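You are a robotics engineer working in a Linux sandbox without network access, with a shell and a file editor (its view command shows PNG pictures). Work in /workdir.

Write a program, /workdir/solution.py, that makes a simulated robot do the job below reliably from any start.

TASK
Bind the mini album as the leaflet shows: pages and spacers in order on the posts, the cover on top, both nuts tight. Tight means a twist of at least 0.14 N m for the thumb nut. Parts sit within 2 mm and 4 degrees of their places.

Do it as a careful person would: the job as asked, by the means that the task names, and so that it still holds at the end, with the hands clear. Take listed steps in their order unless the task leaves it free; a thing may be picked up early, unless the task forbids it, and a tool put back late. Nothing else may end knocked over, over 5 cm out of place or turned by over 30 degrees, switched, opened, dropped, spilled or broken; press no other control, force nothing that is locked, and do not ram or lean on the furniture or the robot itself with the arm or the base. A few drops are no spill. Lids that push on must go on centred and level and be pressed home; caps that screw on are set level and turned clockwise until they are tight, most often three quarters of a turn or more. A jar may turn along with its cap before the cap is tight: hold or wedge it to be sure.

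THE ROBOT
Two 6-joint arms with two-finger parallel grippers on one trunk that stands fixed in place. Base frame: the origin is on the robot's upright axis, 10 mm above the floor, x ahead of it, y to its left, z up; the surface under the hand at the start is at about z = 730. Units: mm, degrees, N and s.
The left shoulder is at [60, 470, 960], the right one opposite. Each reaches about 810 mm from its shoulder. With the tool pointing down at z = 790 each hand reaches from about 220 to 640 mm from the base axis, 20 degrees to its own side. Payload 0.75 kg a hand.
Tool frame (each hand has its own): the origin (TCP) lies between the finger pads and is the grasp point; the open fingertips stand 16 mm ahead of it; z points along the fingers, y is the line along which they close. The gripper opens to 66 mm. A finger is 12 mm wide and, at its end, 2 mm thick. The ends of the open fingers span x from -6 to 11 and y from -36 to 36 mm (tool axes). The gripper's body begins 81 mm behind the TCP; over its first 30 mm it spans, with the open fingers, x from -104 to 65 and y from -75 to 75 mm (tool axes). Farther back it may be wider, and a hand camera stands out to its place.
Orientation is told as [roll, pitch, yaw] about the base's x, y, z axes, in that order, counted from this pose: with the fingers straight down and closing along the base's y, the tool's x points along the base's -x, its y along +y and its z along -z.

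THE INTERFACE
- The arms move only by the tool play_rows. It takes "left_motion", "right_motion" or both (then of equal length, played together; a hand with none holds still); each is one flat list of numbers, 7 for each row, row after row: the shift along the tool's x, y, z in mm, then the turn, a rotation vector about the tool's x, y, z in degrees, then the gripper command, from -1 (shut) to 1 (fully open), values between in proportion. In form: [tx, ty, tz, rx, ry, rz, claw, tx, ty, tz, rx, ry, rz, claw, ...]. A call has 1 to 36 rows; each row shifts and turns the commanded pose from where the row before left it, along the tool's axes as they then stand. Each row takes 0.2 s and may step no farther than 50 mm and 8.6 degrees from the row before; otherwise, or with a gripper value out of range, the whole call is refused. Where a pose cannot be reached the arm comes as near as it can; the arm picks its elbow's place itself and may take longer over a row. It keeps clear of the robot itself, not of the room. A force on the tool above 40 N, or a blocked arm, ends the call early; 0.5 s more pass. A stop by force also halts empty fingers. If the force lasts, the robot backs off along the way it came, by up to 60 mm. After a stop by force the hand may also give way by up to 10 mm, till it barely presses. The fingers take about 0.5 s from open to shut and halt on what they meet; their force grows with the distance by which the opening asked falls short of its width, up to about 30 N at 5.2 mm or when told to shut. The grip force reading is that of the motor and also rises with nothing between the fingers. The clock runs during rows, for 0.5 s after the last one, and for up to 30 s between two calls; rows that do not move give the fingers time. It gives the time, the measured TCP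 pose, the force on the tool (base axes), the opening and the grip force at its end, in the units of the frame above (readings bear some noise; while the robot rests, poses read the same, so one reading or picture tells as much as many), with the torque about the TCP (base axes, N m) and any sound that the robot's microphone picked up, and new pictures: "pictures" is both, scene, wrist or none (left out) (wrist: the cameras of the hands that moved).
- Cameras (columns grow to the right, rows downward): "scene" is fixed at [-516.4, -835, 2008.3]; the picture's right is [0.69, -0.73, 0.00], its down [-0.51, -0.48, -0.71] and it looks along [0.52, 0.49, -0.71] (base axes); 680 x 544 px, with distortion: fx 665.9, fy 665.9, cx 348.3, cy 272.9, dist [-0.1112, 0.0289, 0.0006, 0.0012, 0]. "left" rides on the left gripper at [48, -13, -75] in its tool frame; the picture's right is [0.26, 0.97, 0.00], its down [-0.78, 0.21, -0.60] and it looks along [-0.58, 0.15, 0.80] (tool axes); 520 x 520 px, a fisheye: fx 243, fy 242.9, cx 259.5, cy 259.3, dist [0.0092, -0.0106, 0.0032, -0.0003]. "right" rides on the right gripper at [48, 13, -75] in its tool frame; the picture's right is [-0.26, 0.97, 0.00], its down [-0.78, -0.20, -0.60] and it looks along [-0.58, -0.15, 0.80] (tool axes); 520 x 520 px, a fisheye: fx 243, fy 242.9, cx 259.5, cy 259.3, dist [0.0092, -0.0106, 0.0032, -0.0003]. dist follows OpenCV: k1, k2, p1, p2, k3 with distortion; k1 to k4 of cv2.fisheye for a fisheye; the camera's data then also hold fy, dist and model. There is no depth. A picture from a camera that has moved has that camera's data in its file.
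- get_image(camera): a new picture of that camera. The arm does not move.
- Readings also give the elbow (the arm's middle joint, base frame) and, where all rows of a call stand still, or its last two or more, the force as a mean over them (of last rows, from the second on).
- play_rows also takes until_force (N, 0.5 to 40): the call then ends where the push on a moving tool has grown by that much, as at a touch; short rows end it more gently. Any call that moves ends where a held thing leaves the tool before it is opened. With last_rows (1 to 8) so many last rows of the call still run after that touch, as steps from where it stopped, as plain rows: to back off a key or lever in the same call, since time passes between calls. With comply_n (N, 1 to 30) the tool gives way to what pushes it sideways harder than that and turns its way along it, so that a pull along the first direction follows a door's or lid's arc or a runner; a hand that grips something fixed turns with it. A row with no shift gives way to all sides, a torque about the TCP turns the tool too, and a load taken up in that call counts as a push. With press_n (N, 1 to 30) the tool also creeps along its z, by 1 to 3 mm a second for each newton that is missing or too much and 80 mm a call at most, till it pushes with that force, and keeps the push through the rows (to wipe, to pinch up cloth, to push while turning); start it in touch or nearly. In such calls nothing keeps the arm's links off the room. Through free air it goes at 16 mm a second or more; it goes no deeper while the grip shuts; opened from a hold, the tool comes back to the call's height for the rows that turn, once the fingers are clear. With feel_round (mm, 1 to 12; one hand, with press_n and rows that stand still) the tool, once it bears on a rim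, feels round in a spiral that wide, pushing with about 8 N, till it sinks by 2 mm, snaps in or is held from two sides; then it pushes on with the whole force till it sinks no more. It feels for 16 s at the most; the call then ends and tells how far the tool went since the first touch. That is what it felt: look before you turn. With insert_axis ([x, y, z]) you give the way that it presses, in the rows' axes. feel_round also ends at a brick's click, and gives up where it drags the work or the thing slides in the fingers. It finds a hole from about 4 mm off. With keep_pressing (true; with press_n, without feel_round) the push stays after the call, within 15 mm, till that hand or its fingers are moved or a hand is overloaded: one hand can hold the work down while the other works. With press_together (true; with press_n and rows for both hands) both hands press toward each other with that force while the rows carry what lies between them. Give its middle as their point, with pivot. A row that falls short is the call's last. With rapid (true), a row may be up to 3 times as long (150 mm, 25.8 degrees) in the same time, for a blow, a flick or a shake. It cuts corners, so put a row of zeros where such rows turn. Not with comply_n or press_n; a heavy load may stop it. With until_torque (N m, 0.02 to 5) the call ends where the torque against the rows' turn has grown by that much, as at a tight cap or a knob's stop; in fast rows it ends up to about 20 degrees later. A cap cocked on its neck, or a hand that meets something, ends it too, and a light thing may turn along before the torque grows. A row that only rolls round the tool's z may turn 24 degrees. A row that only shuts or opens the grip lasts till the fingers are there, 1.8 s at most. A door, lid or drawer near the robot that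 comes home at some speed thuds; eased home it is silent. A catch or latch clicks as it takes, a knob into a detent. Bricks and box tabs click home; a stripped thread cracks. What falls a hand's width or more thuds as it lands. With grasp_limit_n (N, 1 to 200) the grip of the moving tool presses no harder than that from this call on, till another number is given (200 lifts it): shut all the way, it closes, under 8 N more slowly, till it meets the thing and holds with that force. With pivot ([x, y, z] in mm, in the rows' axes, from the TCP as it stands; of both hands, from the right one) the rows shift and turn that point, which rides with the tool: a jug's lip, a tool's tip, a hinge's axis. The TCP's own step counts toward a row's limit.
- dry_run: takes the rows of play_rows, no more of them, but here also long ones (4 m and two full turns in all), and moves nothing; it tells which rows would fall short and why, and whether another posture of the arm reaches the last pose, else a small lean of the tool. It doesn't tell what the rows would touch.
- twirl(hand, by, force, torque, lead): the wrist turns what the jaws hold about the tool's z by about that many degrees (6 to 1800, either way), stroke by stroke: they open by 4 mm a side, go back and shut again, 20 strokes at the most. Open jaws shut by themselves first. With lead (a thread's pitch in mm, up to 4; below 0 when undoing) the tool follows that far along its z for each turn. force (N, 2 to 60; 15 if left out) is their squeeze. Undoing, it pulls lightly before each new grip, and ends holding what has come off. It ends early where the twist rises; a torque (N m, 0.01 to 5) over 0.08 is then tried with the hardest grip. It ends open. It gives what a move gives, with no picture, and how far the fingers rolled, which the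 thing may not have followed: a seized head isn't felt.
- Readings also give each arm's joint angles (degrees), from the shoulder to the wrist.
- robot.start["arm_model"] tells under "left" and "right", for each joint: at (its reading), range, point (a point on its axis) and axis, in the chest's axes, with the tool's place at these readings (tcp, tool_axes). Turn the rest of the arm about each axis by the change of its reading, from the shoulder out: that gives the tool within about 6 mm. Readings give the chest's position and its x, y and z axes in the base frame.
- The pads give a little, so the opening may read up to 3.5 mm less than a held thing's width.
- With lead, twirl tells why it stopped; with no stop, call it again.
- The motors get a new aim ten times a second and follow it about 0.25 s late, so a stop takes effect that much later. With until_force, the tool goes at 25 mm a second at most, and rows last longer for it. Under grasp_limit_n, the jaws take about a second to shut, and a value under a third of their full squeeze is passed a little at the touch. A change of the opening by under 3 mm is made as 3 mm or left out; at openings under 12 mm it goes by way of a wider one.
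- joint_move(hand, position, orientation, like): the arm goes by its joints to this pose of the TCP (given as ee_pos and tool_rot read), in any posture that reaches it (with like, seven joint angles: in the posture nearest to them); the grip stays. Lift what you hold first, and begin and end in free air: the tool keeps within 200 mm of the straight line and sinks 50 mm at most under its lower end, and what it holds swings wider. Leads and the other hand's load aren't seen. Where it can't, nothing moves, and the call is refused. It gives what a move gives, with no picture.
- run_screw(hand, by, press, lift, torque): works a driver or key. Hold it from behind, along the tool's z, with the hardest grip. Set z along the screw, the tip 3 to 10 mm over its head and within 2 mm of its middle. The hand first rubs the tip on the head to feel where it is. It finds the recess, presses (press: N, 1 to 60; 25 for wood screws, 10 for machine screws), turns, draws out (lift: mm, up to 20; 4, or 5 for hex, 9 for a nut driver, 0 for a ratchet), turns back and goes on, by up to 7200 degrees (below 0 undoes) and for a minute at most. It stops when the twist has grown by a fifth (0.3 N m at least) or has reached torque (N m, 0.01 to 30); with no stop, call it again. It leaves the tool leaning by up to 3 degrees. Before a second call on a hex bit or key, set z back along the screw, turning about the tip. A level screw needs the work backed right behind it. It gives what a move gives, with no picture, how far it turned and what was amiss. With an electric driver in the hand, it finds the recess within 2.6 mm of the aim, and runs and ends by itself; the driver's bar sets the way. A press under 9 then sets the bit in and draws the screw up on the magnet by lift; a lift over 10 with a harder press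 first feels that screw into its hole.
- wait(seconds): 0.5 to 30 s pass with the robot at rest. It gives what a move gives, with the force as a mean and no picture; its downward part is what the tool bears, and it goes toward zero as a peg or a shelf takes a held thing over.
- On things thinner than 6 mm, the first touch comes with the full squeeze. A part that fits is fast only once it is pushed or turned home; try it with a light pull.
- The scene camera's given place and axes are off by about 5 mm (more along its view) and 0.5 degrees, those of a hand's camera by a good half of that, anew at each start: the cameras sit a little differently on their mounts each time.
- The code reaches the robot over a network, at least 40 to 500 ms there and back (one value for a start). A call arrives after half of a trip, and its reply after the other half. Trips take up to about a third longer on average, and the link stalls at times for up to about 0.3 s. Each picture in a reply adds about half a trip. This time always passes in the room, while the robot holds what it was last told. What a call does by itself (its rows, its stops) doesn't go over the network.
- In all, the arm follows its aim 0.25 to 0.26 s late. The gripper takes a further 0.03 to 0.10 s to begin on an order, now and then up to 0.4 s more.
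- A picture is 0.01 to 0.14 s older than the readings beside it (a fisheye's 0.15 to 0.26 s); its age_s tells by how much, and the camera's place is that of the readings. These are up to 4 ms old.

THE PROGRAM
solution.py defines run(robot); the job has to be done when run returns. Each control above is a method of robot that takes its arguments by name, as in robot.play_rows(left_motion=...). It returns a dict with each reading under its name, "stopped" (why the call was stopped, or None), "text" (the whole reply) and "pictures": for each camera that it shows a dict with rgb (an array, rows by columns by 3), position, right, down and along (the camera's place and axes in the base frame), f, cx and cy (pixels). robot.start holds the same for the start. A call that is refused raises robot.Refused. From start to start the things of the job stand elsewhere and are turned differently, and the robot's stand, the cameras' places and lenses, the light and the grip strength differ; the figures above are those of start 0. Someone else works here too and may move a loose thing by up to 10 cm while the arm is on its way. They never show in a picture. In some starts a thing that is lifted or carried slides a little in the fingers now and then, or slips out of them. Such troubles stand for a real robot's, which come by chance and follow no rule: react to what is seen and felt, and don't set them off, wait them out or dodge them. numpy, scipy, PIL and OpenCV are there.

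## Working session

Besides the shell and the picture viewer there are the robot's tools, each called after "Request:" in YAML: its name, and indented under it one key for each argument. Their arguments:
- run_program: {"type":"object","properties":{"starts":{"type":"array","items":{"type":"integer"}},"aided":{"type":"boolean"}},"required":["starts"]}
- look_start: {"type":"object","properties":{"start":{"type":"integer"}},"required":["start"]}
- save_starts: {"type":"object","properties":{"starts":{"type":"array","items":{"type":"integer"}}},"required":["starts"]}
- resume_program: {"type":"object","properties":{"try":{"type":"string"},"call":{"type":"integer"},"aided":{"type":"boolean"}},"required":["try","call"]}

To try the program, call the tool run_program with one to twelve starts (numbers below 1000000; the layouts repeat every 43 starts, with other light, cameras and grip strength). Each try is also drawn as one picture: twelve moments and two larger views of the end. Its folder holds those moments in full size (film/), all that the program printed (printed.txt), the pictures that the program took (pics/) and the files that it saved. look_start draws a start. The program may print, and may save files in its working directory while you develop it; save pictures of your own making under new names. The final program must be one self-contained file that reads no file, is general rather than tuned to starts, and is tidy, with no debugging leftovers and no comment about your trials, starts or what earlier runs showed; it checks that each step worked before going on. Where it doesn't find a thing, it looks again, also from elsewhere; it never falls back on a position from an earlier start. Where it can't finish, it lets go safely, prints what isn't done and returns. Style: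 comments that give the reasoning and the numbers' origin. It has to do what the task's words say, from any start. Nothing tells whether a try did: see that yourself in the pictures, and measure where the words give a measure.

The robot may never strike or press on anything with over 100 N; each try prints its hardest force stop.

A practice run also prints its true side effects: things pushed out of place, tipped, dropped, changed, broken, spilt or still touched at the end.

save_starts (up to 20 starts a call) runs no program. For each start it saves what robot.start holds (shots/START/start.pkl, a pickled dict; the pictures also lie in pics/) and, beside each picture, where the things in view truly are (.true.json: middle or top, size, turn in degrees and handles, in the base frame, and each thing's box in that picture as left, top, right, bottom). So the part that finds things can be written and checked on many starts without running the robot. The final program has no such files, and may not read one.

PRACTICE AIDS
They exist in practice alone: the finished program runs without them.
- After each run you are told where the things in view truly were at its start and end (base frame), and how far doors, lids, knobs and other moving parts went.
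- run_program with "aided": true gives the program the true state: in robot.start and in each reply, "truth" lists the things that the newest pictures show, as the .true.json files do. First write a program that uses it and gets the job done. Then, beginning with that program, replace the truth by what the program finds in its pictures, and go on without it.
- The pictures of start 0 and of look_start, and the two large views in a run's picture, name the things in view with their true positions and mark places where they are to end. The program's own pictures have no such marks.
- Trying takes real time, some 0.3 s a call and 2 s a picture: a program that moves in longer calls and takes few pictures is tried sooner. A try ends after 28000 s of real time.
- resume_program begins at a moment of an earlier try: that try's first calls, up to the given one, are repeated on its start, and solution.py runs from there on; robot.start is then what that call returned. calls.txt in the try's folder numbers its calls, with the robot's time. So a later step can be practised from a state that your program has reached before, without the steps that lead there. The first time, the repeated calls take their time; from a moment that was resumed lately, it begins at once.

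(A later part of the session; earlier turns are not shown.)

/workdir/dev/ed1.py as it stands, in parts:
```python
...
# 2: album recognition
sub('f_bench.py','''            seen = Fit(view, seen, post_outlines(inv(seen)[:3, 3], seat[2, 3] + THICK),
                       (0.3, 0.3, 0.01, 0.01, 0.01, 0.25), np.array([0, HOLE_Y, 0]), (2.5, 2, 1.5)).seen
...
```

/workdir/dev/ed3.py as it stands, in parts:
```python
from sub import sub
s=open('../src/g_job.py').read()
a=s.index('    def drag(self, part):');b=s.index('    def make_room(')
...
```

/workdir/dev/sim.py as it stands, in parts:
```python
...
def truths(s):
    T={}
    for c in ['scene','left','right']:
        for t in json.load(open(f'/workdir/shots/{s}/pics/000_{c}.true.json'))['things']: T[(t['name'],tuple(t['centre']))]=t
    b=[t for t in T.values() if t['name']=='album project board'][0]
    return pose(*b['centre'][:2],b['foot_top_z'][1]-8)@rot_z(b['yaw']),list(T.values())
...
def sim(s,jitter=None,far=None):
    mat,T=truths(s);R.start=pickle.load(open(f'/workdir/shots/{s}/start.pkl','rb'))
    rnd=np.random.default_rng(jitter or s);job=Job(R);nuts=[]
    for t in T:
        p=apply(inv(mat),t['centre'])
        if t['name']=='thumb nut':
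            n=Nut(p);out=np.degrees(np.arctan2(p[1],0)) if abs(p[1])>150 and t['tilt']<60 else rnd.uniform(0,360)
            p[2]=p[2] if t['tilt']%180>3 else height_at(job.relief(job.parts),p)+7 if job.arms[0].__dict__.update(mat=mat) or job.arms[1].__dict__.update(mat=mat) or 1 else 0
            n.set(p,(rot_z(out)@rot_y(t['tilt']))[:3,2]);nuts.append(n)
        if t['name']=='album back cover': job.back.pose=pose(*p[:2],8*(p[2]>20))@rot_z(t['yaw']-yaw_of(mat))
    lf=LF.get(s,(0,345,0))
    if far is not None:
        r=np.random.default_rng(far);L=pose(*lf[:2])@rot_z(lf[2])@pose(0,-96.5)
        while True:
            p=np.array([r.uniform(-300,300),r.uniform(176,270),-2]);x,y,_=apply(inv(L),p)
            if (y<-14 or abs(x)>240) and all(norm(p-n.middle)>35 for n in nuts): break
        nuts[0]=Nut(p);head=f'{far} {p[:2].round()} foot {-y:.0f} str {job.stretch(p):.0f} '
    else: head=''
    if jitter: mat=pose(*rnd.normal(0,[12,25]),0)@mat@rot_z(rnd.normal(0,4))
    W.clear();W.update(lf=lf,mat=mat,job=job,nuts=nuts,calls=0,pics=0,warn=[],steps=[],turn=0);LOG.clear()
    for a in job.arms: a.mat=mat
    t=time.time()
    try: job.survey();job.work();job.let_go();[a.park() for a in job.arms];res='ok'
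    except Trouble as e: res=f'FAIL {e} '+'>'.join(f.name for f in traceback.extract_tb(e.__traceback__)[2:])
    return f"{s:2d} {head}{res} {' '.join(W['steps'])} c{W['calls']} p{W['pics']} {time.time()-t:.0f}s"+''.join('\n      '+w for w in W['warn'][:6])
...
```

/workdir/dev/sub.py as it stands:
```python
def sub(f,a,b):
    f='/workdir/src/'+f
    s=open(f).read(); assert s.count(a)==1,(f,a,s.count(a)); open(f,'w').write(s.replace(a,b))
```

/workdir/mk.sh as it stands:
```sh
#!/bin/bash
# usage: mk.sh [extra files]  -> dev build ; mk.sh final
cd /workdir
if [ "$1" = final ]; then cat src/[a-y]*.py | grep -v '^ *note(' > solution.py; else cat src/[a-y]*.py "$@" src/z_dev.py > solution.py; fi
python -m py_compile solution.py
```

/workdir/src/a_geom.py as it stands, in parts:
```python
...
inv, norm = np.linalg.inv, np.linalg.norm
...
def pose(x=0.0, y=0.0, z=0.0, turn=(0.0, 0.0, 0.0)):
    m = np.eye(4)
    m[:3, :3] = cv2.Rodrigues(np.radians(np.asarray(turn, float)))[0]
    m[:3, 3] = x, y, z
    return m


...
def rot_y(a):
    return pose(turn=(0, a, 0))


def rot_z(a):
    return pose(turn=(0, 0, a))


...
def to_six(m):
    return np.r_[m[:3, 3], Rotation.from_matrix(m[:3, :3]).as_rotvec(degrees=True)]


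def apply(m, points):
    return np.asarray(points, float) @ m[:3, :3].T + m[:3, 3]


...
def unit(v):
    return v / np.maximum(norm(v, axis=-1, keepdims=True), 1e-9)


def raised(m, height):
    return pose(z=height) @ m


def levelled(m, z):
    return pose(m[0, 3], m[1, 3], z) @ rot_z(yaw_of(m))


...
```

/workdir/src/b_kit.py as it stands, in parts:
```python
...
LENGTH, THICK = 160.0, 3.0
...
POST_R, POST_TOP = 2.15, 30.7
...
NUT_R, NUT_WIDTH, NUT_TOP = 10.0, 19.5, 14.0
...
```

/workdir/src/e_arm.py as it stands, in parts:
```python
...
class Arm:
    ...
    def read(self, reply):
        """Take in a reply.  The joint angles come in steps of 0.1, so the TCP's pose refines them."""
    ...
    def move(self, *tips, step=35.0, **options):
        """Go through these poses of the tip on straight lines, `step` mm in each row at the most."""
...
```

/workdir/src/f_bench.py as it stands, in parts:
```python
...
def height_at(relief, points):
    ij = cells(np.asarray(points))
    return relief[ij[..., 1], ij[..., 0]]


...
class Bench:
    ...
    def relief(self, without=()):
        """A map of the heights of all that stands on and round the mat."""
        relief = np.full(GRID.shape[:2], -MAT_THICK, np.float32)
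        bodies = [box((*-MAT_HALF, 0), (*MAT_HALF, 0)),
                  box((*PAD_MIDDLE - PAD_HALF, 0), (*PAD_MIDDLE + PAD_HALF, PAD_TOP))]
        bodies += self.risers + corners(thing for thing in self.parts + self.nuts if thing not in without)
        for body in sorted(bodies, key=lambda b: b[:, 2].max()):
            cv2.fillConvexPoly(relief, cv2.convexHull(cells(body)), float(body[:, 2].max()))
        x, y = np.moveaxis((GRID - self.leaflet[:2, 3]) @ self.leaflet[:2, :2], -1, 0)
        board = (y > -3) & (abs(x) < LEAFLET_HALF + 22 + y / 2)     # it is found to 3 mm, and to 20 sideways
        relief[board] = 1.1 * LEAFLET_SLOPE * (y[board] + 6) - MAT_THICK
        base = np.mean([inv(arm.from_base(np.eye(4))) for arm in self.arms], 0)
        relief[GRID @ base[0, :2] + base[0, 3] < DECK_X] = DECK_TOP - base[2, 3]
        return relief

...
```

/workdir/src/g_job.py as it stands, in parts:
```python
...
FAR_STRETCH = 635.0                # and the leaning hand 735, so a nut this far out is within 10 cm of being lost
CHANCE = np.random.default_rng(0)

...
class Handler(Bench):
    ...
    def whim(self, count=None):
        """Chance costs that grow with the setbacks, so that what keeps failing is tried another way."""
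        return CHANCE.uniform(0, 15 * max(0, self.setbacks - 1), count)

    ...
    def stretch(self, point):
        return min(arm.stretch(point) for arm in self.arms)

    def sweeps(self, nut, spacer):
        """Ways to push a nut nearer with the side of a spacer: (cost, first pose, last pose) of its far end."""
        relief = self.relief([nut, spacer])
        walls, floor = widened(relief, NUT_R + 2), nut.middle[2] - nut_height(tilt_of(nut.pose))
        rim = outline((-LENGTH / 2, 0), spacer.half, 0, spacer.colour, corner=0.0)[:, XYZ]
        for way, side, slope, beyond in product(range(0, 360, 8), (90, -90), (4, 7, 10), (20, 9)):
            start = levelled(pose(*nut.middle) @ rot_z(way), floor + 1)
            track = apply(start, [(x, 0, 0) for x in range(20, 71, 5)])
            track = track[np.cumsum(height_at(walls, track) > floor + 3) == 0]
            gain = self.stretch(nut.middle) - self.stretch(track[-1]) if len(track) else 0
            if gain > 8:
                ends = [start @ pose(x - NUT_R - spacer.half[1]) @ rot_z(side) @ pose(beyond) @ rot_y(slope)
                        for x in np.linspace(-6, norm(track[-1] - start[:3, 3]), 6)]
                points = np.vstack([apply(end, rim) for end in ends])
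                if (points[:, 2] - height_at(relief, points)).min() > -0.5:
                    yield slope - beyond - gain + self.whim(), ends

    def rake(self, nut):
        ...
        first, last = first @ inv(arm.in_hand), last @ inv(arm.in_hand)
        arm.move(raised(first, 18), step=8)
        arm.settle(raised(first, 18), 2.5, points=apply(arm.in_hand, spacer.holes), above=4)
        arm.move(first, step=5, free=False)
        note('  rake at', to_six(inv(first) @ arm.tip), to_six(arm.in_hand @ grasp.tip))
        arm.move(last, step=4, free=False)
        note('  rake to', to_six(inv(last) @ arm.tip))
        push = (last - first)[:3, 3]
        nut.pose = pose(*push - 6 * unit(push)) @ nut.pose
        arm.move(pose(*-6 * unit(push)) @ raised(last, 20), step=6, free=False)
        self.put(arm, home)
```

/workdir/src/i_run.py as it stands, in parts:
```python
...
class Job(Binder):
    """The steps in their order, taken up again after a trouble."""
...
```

```bash
cd /workdir/dev && python - <<'E'
from sub import sub
sub('f_bench.py','''        for body in sorted(bodies, key=lambda b: b[:, 2].max()):
''','''        if self.back not in without:                             # the bare posts would slip between the hand's points
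            bodies += [apply(raised(self.back.pose, POST_TOP - THICK), plug) for plug in self.back.plugs]
        for body in sorted(bodies, key=lambda b: b[:, 2].max()):
''')
E
python sim.py 37 v | grep "plan thumb" | cut -c1-200; python - <<'E'
from sim import *
for s in (37,31):
    mat,T=truths(s);print(to_six(mat),[(t['centre'],apply(inv(mat),t['centre'])) for t in T if t['name'] in('thumb nut','album back cover')])
E
python sim.py 31 v | grep "plan back\|site" | cut -c1-220
cat > simfar.py <<'E'
from sim import *
def f(k): return sim([37,31,34,14,18,13,20,22,33,38,9,5,17,27,12,35][k%16],far=k)
from multiprocessing import Pool
for r in Pool(2).imap(f,range(int(sys.argv[1]),int(sys.argv[2]))):
    import re
    print(re.sub(r' (bac|blu|yel|gre|fro):\S+| c\d+ p\d+','',r),flush=True)
E
timeout 500 python simfar.py 0 32 | cut -c1-200
```

```text
  plan thumb nut 75.22 ('left', array([-131.5,  217.9,   75.8,   47.9,   25.9, -115.6]), array([-175.4, -112.2,    0.5,   -6.5,   -0. ,  140.1]))
  plan thumb nut 0.67 ('left', array([-174.8, -111.1,    3. ,    0. ,    0. ,   56.9]), array([-175.3, -111.9,    0. ,    0. ,    0. ,   36.9]))
  plan thumb nut inf None
  plan thumb nut 18.29 ('right', array([-10. , 189.7,  15.7,  17.9,  -7.1, 135.9]), array([80. , 24. ,  8. , -0. , -0. , 45.1]))
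  plan thumb nut 0.83 ('right', array([ 79.4,  24. ,  11. ,   0. ,   0. , 136.9]), array([80.2, 23.3,  8. ,  0. ,  0. , 36.9]))
[ 396.  -78.  741.   -0.   -0. -103.] [([454.0, -91.0, 764.0], array([-0.4, 59.4, 23. ])), ([637.0, 2.0, 739.0], array([-132.2,  216.8,   -2. ])), ([580.0, -113.0, 739.0], array([ -7.3, 187.2,  -2. ]))]
[ 494.  -33.  744.   -0.   -0. -100.] [([553.0, -44.0, 767.0], array([ 0.6, 60. , 23. ])), ([322.0, -200.0, 750.0], array([ 194.3, -140.4,    6. ])), ([377.0, 103.0, 750.0], array([-113.6, -138.8,    6. ]))]
site [   4. -120.    0.] 581.31 [ -12. -120.    0.] 569.70 712.21 [ 0.6 60.   8.   0.   0.   0. ]
site [ -12. -120.    0.] 569.70 [ -12. -120.    0.] 569.70 712.21 [ 0.6 60.   8.   0.   0.   0. ]
  plan back cover 43.01 ('right', array([ -1.9,  60. ,   6.6,  37.4,  -0. , 176.1]), array([ -12., -120.,    0.,    0.,    0.,    0.]))
site [ -12. -120.    0.] 569.70 [ -12. -120.    0.] 569.70 570.07 [ -12.7 -120.5    0.     0.     0.     0.1]
37 0 [ 82. 201.] foot 60 str 579 ok fir:r0 sec:l0 thu:r30 ->0 thu:l0 thu:r0 3s
31 1 [-113.  216.] foot 33 str 792 FAIL the thumb nut is out of reach gather_nuts>shift>rake>rake thu:l0 ->0 RAKE792 fir:r48 =749 RAKE749 3s
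      right gather_nuts>shift>rake>rake>move hand 11 [  4.8 154.4  16.1] held -7 other 421
34 2 [-143.  204.] foot 44 str 679 ok thu:r0 ->0 thu:l35 ->0 fir:r0 sec:l0 thu:l0 thu:r0 4s
14 3 [-249.  198.] foot 40 str 626 ok fir:r0 sec:l0 thu:l0 thu:l30 ->0 thu:r0 3s
18 4 [266. 224.] foot 16 str 571 ok fir:r0 sec:l0 thu:r18 ->0 thu:l0 thu:r10 ->0 thu:r0 4s
13 5 [  9. 203.] foot 72 str 736 ok thu:r35 ->0 RAKE736 sec:l42 =699 thu:r35 ->0 fir:r0 sec:l0 thu:l0 thu:r0 5s
20 6 [ 23. 208.] foot 43 str 734 ok RAKE734 sec:l42 =670 thu:r30 ->0 fir:r0 sec:l0 thu:l0 thu:r0 4s
22 7 [165. 197.] foot 20 str 780 FAIL the thumb nut is out of reach gather_nuts>shift>rake>rake RAKE780 1s
33 8 [222. 213.] foot 36 str 744 ok RAKE744 fir:r42 =707 thu:r40 ->0 fir:r0 sec:l0 thu:l0 thu:r0 5s
38 9 [222. 203.] foot 46 str 784 ok RAKE784 fir:r42 =760 RAKE760 fir:r42 =734 thu:r50 ->5 fir:r8 sec:l0 thu:l0 thu:r0 10s
 9 10 [274. 196.] foot 54 str 494 ok fir:r0 sec:l0 thu:r10 ->0 thu:l0 thu:r0 4s
 5 11 [-223.  223.] foot 37 str 669 ok thu:l40 ->95 thu:l30 ->0 fir:r0 sec:l0 thu:l0 thu:r45 ->0 thu:r0 6s
17 12 [-186.  193.] foot 39 str 785 FAIL the thumb nut is out of reach gather_nuts>shift>rake>rake RAKE785 1s
27 13 [219. 256.] foot -11 str 668 ok thu:r30 ->0 fir:r0 sec:l0 thu:l30 ->0 thu:l0 thu:r15 ->0 thu:r0 20s
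12 14 [199. 210.] foot 23 str 707 ok thu:r40 ->0 fir:r0 sec:l0 thu:l15 ->0 thu:l0 thu:r0 4s
35 15 [-93. 180.] foot 68 str 679 ok thu:l35 ->0 fir:r0 sec:l0 thu:l0 thu:r0 3s
37 16 [ 40. 216.] foot 45 str 618 ok fir:r0 sec:l0 thu:r30 ->0 thu:l0 thu:r15 ->0 thu:r0 4s
31 17 [207. 191.] foot 57 str 619 ok thu:l0 ->0 fir:r0 sec:l0 thu:l0 thu:r15 ->0 thu:r0 5s
34 18 [-132.  184.] foot 65 str 666 ok thu:r0 ->0 thu:l30 ->0 fir:r0 sec:l0 thu:l0 thu:r0 4s
14 19 [-136.  182.] foot 68 str 647 ok thu:l30 ->0 fir:r0 sec:l0 thu:l0 thu:r0 3s
18 20 [-132.  219.] foot 49 str 773 FAIL the thumb nut is out of reach gather_nuts>shift>rake>rake RAKE773 sec:r36 =760 RAKE760 3s
13 21 [169. 233.] foot 20 str 705 ok thu:r35 ->0 thu:r40 ->0 fir:r0 sec:l0 thu:l0 thu:r0 4s
20 22 [-80. 195.] foot 81 str 731 ok thu:l50 ->5 fir:r0 sec:l0 thu:l0 thu:r0 3s
22 23 [-262.  219.] foot 6 str 501 ok fir:r0 sec:l0 thu:l0 thu:l12 ->0 thu:r0 4s
33 24 [-102.  214.] foot 34 str 645 ok thu:l20 ->0 fir:r0 sec:l0 thu:l0 thu:l25 ->0 thu:r0 16s
38 25 [-204.  176.] foot 72 str 560 ok fir:r8 sec:l0 thu:l0 thu:l35 ->0 thu:r0 13s
 9 26 [188. 228.] foot 19 str 570 ok fir:r0 sec:l0 thu:r10 ->0 thu:l0 thu:r15 ->0 thu:r0 5s
 5 27 [-227.  206.] foot 54 str 652 ok thu:l25 ->0 thu:l40 ->95 fir:r0 sec:l0 thu:l0 thu:r45 ->0 thu:r0 6s
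17 28 [211. 259.] foot -48 str 642 ok thu:r30 ->0 fir:r0 sec:l0 thu:r30 ->0 thu:l0 thu:r0 13s
      right add_layer>bring_layer>pick>pick>move hand -9 [-45.1 -56.1   0.2] held 99 other 327
27 29 [ 12. 201.] foot 29 str 729 ok thu:r50 ->5 fir:r0 sec:l0 thu:l0 thu:r15 ->0 thu:r0 4s
12 30 [-245.  232.] foot -7 str 500 ok fir:r0 sec:l0 thu:l15 ->0 thu:l0 thu:l30 ->0 thu:r0 4s
35 31 [242. 182.] foot 66 str 665 ok thu:r25 ->0 fir:r0 sec:l0 thu:l0 thu:r0 3s
```

```bash
cd /workdir/dev && python - <<'E'
from sub import sub
sub('g_job.py','''        for way, side, slope, beyond in product(range(0, 360, 8), (90, -90), (4, 7, 10), (20, 9)):
            start = levelled(pose(*nut.middle) @ rot_z(way), floor + 1)
            track = apply(start, [(x, 0, 0) for x in range(20, 71, 5)])
            track = track[np.cumsum(height_at(walls, track) > floor + 3) == 0]
            gain = self.stretch(nut.middle) - self.stretch(track[-1]) if len(track) else 0
            if gain > 8:
                ends = [start @ pose(x - NUT_R - spacer.half[1]) @ rot_z(side) @ pose(beyond) @ rot_y(slope)
                        for x in np.linspace(-6, norm(track[-1] - start[:3, 3]), 6)]
                points = np.vstack([apply(end, rim) for end in ends])
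                if (points[:, 2] - height_at(relief, points)).min() > -0.5:
                    yield slope - beyond - gain + self.whim(), ends
''','''        for way in range(0, 360, 6):
            start = levelled(pose(*nut.middle) @ rot_z(way), floor)
            track = apply(start, [(x, 0, 0) for x in range(20, 71, 5)])
            track = track[np.cumsum(height_at(walls, track) > floor + 3) == 0]
            gain = self.stretch(nut.middle) - self.stretch(track[-1]) if len(track) else 0
            if gain < 8:
                continue
            # The spacer dips toward its end, which reaches `beyond` the nut and stays `high` over the floor.
            for side, dip, beyond, high in product((90, -90), (4, 7, 10), (20, 9), (1, 5, 8)):
                ends = [start @ pose(x - NUT_R - spacer.half[1]) @ rot_z(side) @ pose(beyond, 0, high) @ rot_y(dip)
                        for x in np.linspace(-RAKE_GAP, norm(track[-1] - start[:3, 3]), 6)]
                points = np.vstack([apply(end, rim) for end in ends])
                if (points[:, 2] - height_at(relief, points)).min() > -0.5:
                    yield dip + 3 * high - beyond - gain + self.whim(), ends
''')
sub('g_job.py','''        nut.pose = pose(*push - 6 * unit(push)) @ nut.pose
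        arm.move(pose(*-6 * unit(push)) @ raised(last, 20), step=6, free=False)
''','''        nut.pose = pose(*push - RAKE_GAP * unit(push)) @ nut.pose
        arm.move(pose(*-RAKE_GAP * unit(push)) @ raised(last, 20), step=6, free=False)
''')
sub('g_job.py','''CHANCE = ''','''RAKE_GAP = 6.0                     # a spacer that is to push a nut comes down this far beside it
CHANCE = ''')
s=open('sim.py').read()
s=s.replace("job=Job(R);nuts=[]","job=Job(R);nuts=[];job.leaflet[1,3]=300")
open('sim.py','w').write(s)
E
python sim.py 37 v | grep "plan thumb\|rake\|^37" | cut -c1-200; python - <<'E'
from sim import *
import re
for k in (1,7,12,20): print(re.sub(r' (bac|blu|yel|gre|fro):\S+| c\d+ p\d+','',sim([37,31,34,14,18,13,20,22,33,38,9,5,17,27,12,35][k%16],far=k))[:330])
E
cd ..; ./mk.sh
```

```text
37 ok bac:r0 blu:r0 RAKE743 sec:l30 =676 thu:r30 ->0 fir:r0 yel:l0 sec:l0 gre:l24 fro:r0 thu:l0 thu:r15 ->0 thu:r0 c286 p105 6s
  plan thumb nut inf None
  rake -37.51 left second spacer 30.00 [-181.5  177.4    9.9   -5.2    9.1   59.8] [-115.7  139.4    9.9   -5.2    9.1   59.8]
  rake at [-0.8  0.5 -0.9 -0.   0.1  0.1] [-0.4 -0.3  0.5 -0.   0.   0.1]
  rake to [ 0.2 -0.6  0.4  0.  -0.1 -0. ]
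  plan thumb nut 40.08 ('right', array([-74.3, 185.5,  -3. ,  33.1, -16.5, 123.4]), array([-176. , -112. ,    0. ,    0. ,    0. ,   78.6]))
  plan thumb nut 0.67 ('left', array([-176. , -112. ,    3. ,    0. ,    0. ,   56.9]), array([-176.5, -112.8,    0. ,    0. ,    0. ,   36.9]))
  plan thumb nut inf None
  plan thumb nut 21.01 ('right', array([-10.4, 189.2,  -4.1,  19.2,  -5.7, 145.8]), array([80. , 24. ,  8. , -0. , -0. , 35.1]))
  plan thumb nut 0.83 ('right', array([ 79.4,  24. ,  11. ,   0. ,   0. , 136.9]), array([80.2, 23.3,  8. ,  0. ,  0. , 36.9]))
31 1 [-113.  216.] foot 33 str 792 FAIL the thumb nut is out of reach gather_nuts>shift>rake>rake thu:l0 ->0 RAKE792 fir:r42 =745 RAKE745 4s
22 7 [165. 197.] foot 20 str 780 FAIL the thumb nut is out of reach gather_nuts>shift>rake>rake RAKE780 fir:r36 =761 RAKE761 3s
17 12 [-186.  193.] foot 39 str 785 FAIL the thumb nut is out of reach gather_nuts>shift>rake>rake RAKE785 sec:l42 =753 RAKE753 3s
18 20 [-132.  219.] foot 49 str 773 ok RAKE773 sec:l42 =706 thu:r40 ->0 fir:r0 sec:l0 thu:l0 thu:r18 ->0 thu:r0 11s
```

Request:
run_program:
  starts: [37,32,31]

```text
start 37: the program ran to its end; ended at 1198 s after 513 calls; force stops 1, the hardest at 40 N; side effects: none; picture: runs/060_start37/film.png
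truly, at the start (base frame, mm): album back cover middle [454.0, -91.0, 764.0], turned -103.0 degrees; album page middle [453.0, -302.0, 752.0], turned -103.0 degrees; spacer strip middle [385.0, 136.0, 751.0], turned -103.0 degrees; album page middle [459.0, 118.0, 752.0], turned -103.0 degrees; spacer strip middle [291.0, -263.0, 751.0], turned -103.0 degrees; album page middle [547.0, 98.0, 751.0], turned -103.0 degrees; album front cover middle [368.0, -282.0, 751.0], turned -103.0 degrees; thumb nut middle [637.0, 2.0, 739.0], turned -20.0 degrees; thumb nut middle [580.0, -113.0, 739.0], turned 45.0 degrees; album project board middle [396.0, -78.0, 741.0], turned -103.0 degrees
truly, at the end (base frame, mm): album back cover middle [279.0, 3.0, 756.0], turned -105.0 degrees; album page middle [275.0, 3.0, 747.0], turned -105.0 degrees; album page middle [276.0, 3.0, 753.0], turned -105.0 degrees; spacer strip middle [296.0, -1.0, 749.0], turned -104.0 degrees; album page middle [276.0, 4.0, 758.0], turned -105.0 degrees; album front cover middle [279.0, 2.0, 761.0], turned -105.0 degrees; thumb nut middle [310.0, 52.0, 769.0], turned -162.0 degrees; thumb nut middle [282.0, -55.0, 769.0], turned 43.0 degrees; tree layer middle [380.0, -678.0, 791.0], turned -105.0 degrees; battery light bar middle [335.0, -666.0, 749.0], turned -105.0 degrees; scalloped mount middle [426.0, -690.0, 791.0], turned -105.0 degrees; grass layer middle [475.0, -704.0, 791.0], turned -105.0 degrees; album project board middle [393.0, -78.0, 741.0], turned -103.0 degrees; sky layer middle [519.0, -715.0, 791.0], turned -105.0 degrees
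Trying again: the second spacer is not seen in the fingers.
Trying again: a nut is not where it was.
Trying again: the second spacer is not seen in the fingers.
Trying again: the first spacer is not seen in the fingers.
Trying again: the left arm was stopped (stopped in row 1 (left hand): the force on the tool passed its limit at 40 N (the readings are from after the stop)).
Trying again: the fingers did not close on the second spacer (0.0 mm).
Trying again: the fingers did not close on the second spacer (0.0 mm).
Trying again: the left arm was stopped (stopped in row 5 (left hand): the held thing left the tool).
Trying again: the left arm was stopped (stopped in row 5 (left hand): the held thing left the tool).
Trying again: the right arm was stopped (stopped in row 12 (right hand): the held thing left the tool).
The album is bound and both nuts are tight.

start 32: the program ran to its end; ended at 191 s after 91 calls; force stops 0; side effects: none; picture: runs/060_start32/film.png
truly, at the start (base frame, mm): album back cover middle [445.0, -54.0, 763.0], turned -98.0 degrees; album page middle [462.0, -263.0, 750.0], turned -98.0 degrees; spacer strip middle [355.0, 166.0, 749.0], turned -98.0 degrees; album page middle [431.0, 155.0, 750.0], turned -98.0 degrees; spacer strip middle [297.0, -239.0, 749.0], turned -98.0 degrees; album page middle [520.0, 143.0, 749.0], turned -98.0 degrees; album front cover middle [376.0, -251.0, 749.0], turned -98.0 degrees; thumb nut middle [585.0, -130.0, 737.0], turned -138.0 degrees; thumb nut middle [571.0, 95.0, 746.0], turned 24.0 degrees; album project board middle [386.0, -45.0, 739.0], turned -98.0 degrees
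truly, at the end (base frame, mm): album back cover middle [274.0, -12.0, 755.0], turned -99.0 degrees; album page middle [270.0, -12.0, 745.0], turned -99.0 degrees; spacer strip middle [355.0, 166.0, 749.0], turned -98.0 degrees; album page middle [330.0, 8.0, 752.0], turned -99.0 degrees; spacer strip middle [291.0, -15.0, 747.0], turned -98.0 degrees; album page middle [520.0, 143.0, 749.0], turned -98.0 degrees; album front cover middle [376.0, -251.0, 749.0], turned -98.0 degrees; thumb nut middle [585.0, -130.0, 737.0], turned -138.0 degrees; tree layer middle [459.0, -635.0, 789.0], turned -96.0 degrees; battery light bar middle [413.0, -630.0, 747.0], turned -96.0 degrees; scalloped mount middle [507.0, -640.0, 789.0], turned -96.0 degrees; grass layer middle [558.0, -646.0, 789.0], turned -96.0 degrees; sky layer middle [602.0, -651.0, 789.0], turned -96.0 degrees; album project board middle [386.0, -45.0, 739.0], turned -98.0 degrees
Trying again: the left arm was stopped (stopped in row 7 (left hand): the held thing left the tool).
Trying again: the yellow page does not sit on the posts.
Trying again: the yellow page does not sit on the posts.
Trying again: the yellow page does not sit on the posts.
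Trying again: the yellow page does not sit on the posts.
Trying again: the yellow page does not sit on the posts.
Trying again: the yellow page does not sit on the posts.
Not done: the yellow page is not on the posts; the second spacer is not on the posts; the green page is not on the posts; the front cover is not on the posts; 2 of the 2 nuts not tight; the yellow page does not sit on the posts.

start 31: the program ran to its end; ended at 759 s after 370 calls; force stops 0; side effects: none; picture: runs/060_start31/film.png
truly, at the start (base frame, mm): album back cover middle [553.0, -44.0, 767.0], turned -100.0 degrees; album page middle [561.0, -254.0, 755.0], turned -100.0 degrees; spacer strip middle [472.0, 180.0, 753.0], turned -100.0 degrees; album page middle [547.0, 166.0, 755.0], turned -100.0 degrees; spacer strip middle [398.0, -224.0, 753.0], turned -100.0 degrees; album page middle [636.0, 150.0, 753.0], turned -100.0 degrees; album front cover middle [476.0, -238.0, 753.0], turned -100.0 degrees; thumb nut middle [322.0, -200.0, 750.0], turned -124.0 degrees; thumb nut middle [377.0, 103.0, 750.0], turned -138.0 degrees; album project board middle [494.0, -33.0, 743.0], turned -100.0 degrees
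truly, at the end (base frame, mm): album page middle [376.0, 12.0, 750.0], turned -103.0 degrees; album page middle [376.0, 12.0, 756.0], turned -102.0 degrees; album page middle [376.0, 11.0, 760.0], turned -102.0 degrees; album front cover middle [380.0, 11.0, 763.0], turned -102.0 degrees; thumb nut middle [385.0, -47.0, 771.0], turned -76.0 degrees; thumb nut middle [409.0, 61.0, 771.0], turned -160.0 degrees; tree layer middle [467.0, -625.0, 794.0], turned -100.0 degrees; battery light bar middle [422.0, -617.0, 752.0], turned -100.0 degrees; scalloped mount middle [515.0, -634.0, 794.0], turned -100.0 degrees; grass layer middle [565.0, -643.0, 794.0], turned -100.0 degrees; sky layer middle [609.0, -651.0, 794.0], turned -100.0 degrees
Trying again: a nut is not where it was.
The album is bound and both nuts are tight.
```

```bash
cd /workdir; awk '/TROUBLE/{n++} n>=1 && n<=2' runs/060_start32/notes.txt | cut -c1-170 | head -24; sed -n '/def seat_for/,/def measure_layer/p' src/h_bind.py; sed -n '/def measure_layer/,/# ---- the nuts/p' src/h_bind.py; sed -n '/def covers_album/,/^$/p' src/f_bench.py
```

```text
[c81 v33] TROUBLE the left arm was stopped (stopped in row 7 (left hand): the held thing left the tool) ['run', 'work', 'g', 'add_layer', 'bring_layer', 'g', 'thread', 't
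[c84 v34]   locate yellow page 0.60 0.46 136.02 [-4.4  -3.04 -0.1   0.   -0.03  0.48]
[c84 v34]   locate yellow page 0.68 0.68 154.69 [-4.65 -2.67 -3.7   4.2  -0.07  0.5 ]
[c84 v34]   locate yellow page 0.68 0.68 154.68 [ 0.   -0.    0.04 -0.04 -0.03  0.  ]
[c84 v34]   under 0.37 0.32 5.30
[c84 v34] # add_layer
[c84 v34] LAYER yellow page [ 2.71  1.24 -3.7   4.2  -0.07  0.26]
[c84 v34] TROUBLE the yellow page does not sit on the posts ['run', 'work', 'g', 'add_layer']
[c85 v35]   locate yellow page 0.66 0.64 149.21 [ 0.06 -0.02  0.02  0.   -0.   -0.01]
[c85 v35]   locate yellow page 0.66 0.64 149.20 [ 0.01  0.01  0.11  0.13 -0.07 -0.  ]
[c85 v35]   locate yellow page 0.66 0.64 149.20 [ 0.01  0.    0.14  0.01 -0.09 -0.  ]
[c85 v35]   under 0.46 0.35 5.32
[c85 v35] # add_layer
[c85 v35] LAYER yellow page [ 2.77  1.22 -3.68  4.2  -0.08  0.25]
    def seat_for(self, part):
        return pose(0, HOLE_Y - part.hole_y, THICK * self.parts.index(part))

    def on_posts(self, part):
        holes = apply(inv(self.back.pose) @ part.pose, part.holes)
        return norm((holes - self.back.holes)[:, :2], axis=1).max() < 8 and holes[:, 2].max() < POST_TOP - 1

    def look_under(self, part, view):
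        """A layer that lies over the album may be on the posts and have dragged it along."""
        seat = self.seat_for(part)
        under = levelled(part.pose @ inv(seat), self.back.pose[2, 3])
        now, before = (fit_posts(view, view.mat @ back, seat[2, 3] + THICK).share for back in (under, self.back.pose))
        note('  under', now, before, part.pose[2, 3])
        if part.pose[2, 3] > (under @ seat)[2, 3] - 1.5 and now > max(0.4, before + 0.1):
            self.set_album(under)

    def add_layer(self, part):
        """Put a layer on the posts and see that it lies flat on the one before.

        Where their thread ends the posts have a ledge, 1.5 mm above the front cover's seat, on
        which a layer may hang.  A picture gives its height to about 0.5 mm.
        """
        seat = self.seat_for(part)
        if not self.on_posts(part):
            self.bring_layer(part, seat)
        for allowed in (0.9, 1.0, 1.1, 1.3, 2.2):
            miss = inv(self.back.pose @ seat) @ part.pose
            note('LAYER', part.name, to_six(miss))
            if not self.on_posts(part) or miss[2, 3] < -2:
                break
            self.set_album(part.pose @ inv(seat))
            if apply(miss, part.holes)[:, 2].max() < allowed and miss[2, 3] < allowed + 0.5:
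                self.seats[part] = seat
                self.set_album(self.back.pose)
                return
            self.press_layer(part, seat)
        raise Trouble(f"the {part.name} does not sit on the posts")

    def bring_layer(self, part, seat):
        for _ in range(5):
            ways = (0,) if part.hole_y else (0, 180)            # a spacer fits both ways round
            goals = [(0, self.back.pose @ levelled(seat, POST_TOP + 8) @ rot_z(way)) for way in ways]
            lies_well = tilt_of(part.pose) < 4 and not self.covers_album(part)
            plan = lies_well and self.plan(part, edge_grasps(part), lambda *_: goals)
            if plan:
                break
            self.relay(part)
        else:
            raise Trouble(f"the {part.name} is out of reach")
        arm, grasp, goal = plan
        self.pick(arm, part, grasp)
        if goal is not goals[0][1]:
            arm.in_hand = arm.in_hand @ rot_z(180)
        self.thread(arm, seat, part.holes, (-30 * arm.side, 20 + part.width, 0), 2.0)
        lowest = np.vstack([apply(part.pose, part.bodies[0]), apply(arm.tip, hand_points(arm.gap))])[:, 2].min()
        self.work_down(arm, lowest - (self.back.pose @ seat)[2, 3] - 1.5)
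        self.set_album(arm.tip @ arm.in_hand @ inv(seat))
        note('  low', to_six(inv(self.back.pose @ seat) @ arm.tip @ arm.in_hand))
        self.release(arm, 7 if part.width < 20 else 10)         # beside a spacer, a photo is in the way
        self.measure_layer(arm, part, seat)

    def measure_layer(self, arm, part, seat):
    def measure_layer(self, arm, part, seat):
        """Find how a layer lies that has just been let go."""
        part.pose, view = self.back.pose @ seat, self.look(arm)
        fit = Fit(view, view.mat @ part.pose, part.shape, (3, 3, 3, 3, 3, 3))
        if fit.share > 0.75:
            part.pose = inv(view.mat) @ fit.seen
        else:
            self.search(part, [view])

    def press_layer(self, part, seat):
        """Push a layer that hangs on the posts down, with the shut fingertips between its holes."""
        spot = apply(part.pose, (0, part.hole_y, THICK))
        arm = min(self.arms, key=lambda a: a.stretch(spot))
        tip = pose(*spot) @ rot_z(yaw_of(self.back.pose) + 90 - 90 * arm.side) @ pose(-PAD_X)
        arm.other.park()
        arm.grip(0, 0)
        arm.travel(raised(tip, 25), picture=True)
        self.look(arm)
        arm.move(raised(tip, 3), step=6)
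        self.work_down(arm, arm.tip[2, 3] - (self.back.pose @ seat)[2, 3] - THICK - 0.8)
        arm.move(raised(arm.tip, 20), step=10)
        self.release(arm, 60)
        self.measure_layer(arm, part, seat)

    # ---- the nuts
    def covers_album(self, part):
        return (footprints(corners([part]), 0) & footprints(corners(self.layers), 0)).any()
```

```bash
cd /workdir && grep "TROUBLE\|rake\|held\|examine\|leaflet\|  at \|plan" runs/060_start37/notes.txt | sed -n 8,48p | sed "s/np.float64//g; s/  */ /g; s/'run', 'work', 'g', //" | cut -c1-190
```

```text
[c22 v12] held 0.90 0.84 [-0.1 -1.08 0.17 -0.12 -0. -0.11]
[c24 v13] held 0.86 0.79 [ 0.01 0.01 -0.03 0.08 0.02 -0. ]
[c25 v14] held 0.86 0.76 [ 0.01 0. -0.02 -0.07 0.01 -0.01]
[c33 v15] held 0.84 0.77 [ 0.01 -0.02 0.1 0.02 -0.14 0.01]
[c42 v19] examine 3 [-132.84 215.94 -2.46] [-0. 0.05 1. ] 1.09
[c42 v19] plan thumb nut inf None
[c42 v19] # rake
[c46 v21] rake -35.74 left second spacer 30.00 [-182.16 176.53 9.89 -5.24 9.07 59.84] [-116.34 138.53 9.89 -5.24 9.07 59.84]
[c50 v23] at [-0.59 0.57 -0.52 -0.24 -0.14 0.23]
[c51 v24] held 0.61 0.38 [-4.78 -0.67 11.51 0.64 -6.11 -2.28]
[c51 v24] held 0.62 0.39 [-1.06 0.62 8.11 0.47 -5.28 -1.96]
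[c51 v24] TROUBLE the second spacer is not seen in the fingers ['gather_nuts', 'shift', 'g', 'rake', 'pick', 'look', 'held_part']
[c61 v29] examine 3 [-132.71 216.27 -2.54] [0. 0.05 1. ] 1.06
[c61 v29] plan thumb nut inf None
[c61 v29] # rake
[c65 v31] rake -28.04 left second spacer 30.00 [-182.02 176.86 9.89 -5.24 9.07 59.84] [-116.2 138.86 9.89 -5.24 9.07 59.84]
[c70 v33] at [-0.41 1.56 0.15 0.04 0.13 0.26]
[c71 v34] held 0.88 0.82 [-1.67 0.64 0.3 1.36 0.46 0.07]
[c73 v35] held 0.81 0.71 [ 4.1 3.51 -8.56 5.54 6.13 2.17]
[c75 v35] rake at [-4.93 0.43 -2.11 -0.18 0.61 0.39] [ 2.55 0.07 -2.69 7.13 6.29 -1.7 ]
[c76 v35] rake to [ 0.22 4.07 0.65 0.29 -0.16 0.27]
[c85 v40] examine 3 [-82.94 193. -24.57] [-0.66 0.22 0.72] -0.65
[c85 v40] TROUBLE a nut is not where it was ['gather_nuts', 'examine']
[c92 v45] examine 3 [-132.67 216.16 -2.49] [0. 0.05 1. ] 1.05
[c92 v45] plan thumb nut inf None
[c92 v45] # rake
[c96 v47] rake -28.16 right second spacer 30.00 [-73.6 193.92 5.89 -3.67 -9.55 -41.89] [-111.07 152.3 5.89 -3.67 -9.55 -41.89]
[c100 v49] at [-0.43 -0.25 -0.56 -0.2 0.17 0.13]
[c101 v50] held 0.60 0.33 [ 4.04 0.71 0.45 3.7 -1.59 -0.45]
[c101 v50] held 0.65 0.17 [-0. 0.72 0.58 0. -0.14 0.01]
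[c101 v50] TROUBLE the second spacer is not seen in the fingers ['gather_nuts', 'shift', 'g', 'rake', 'pick', 'look', 'held_part']
[c110 v55] examine 3 [-132.72 216.14 -2.54] [0. 0.05 1. ] 1.08
[c110 v55] plan thumb nut inf None
[c110 v55] # rake
[c114 v57] rake -11.51 right first spacer 30.00 [-71.64 200.2 5.89 -12.56 4.08 143.54] [-101.62 158.94 5.89 -12.56 4.08 143.54]
[c120 v59] at [-0.12 0.41 0.89 0.03 -0.09 -0.33]
[c121 v60] held 0.63 0.43 [-0.16 0.25 -0.04 0.02 0.29 -0.59]
[c123 v61] held 0.79 0.50 [-0.65 0.06 0.04 -0.3 0.28 -0.26]
[c125 v61] rake at [-0.57 0.25 0.28 0.26 -0.07 0.16] [-0.56 0.35 1.06 -0.82 0.85 -0.34]
[c126 v61] rake to [-2.17 0.29 -0.57 0.12 0.09 0.38]
[c128 v62] held 0.57 0.29 [-2.32 0.51 1.48 -2.93 -0.58 0.25]
```

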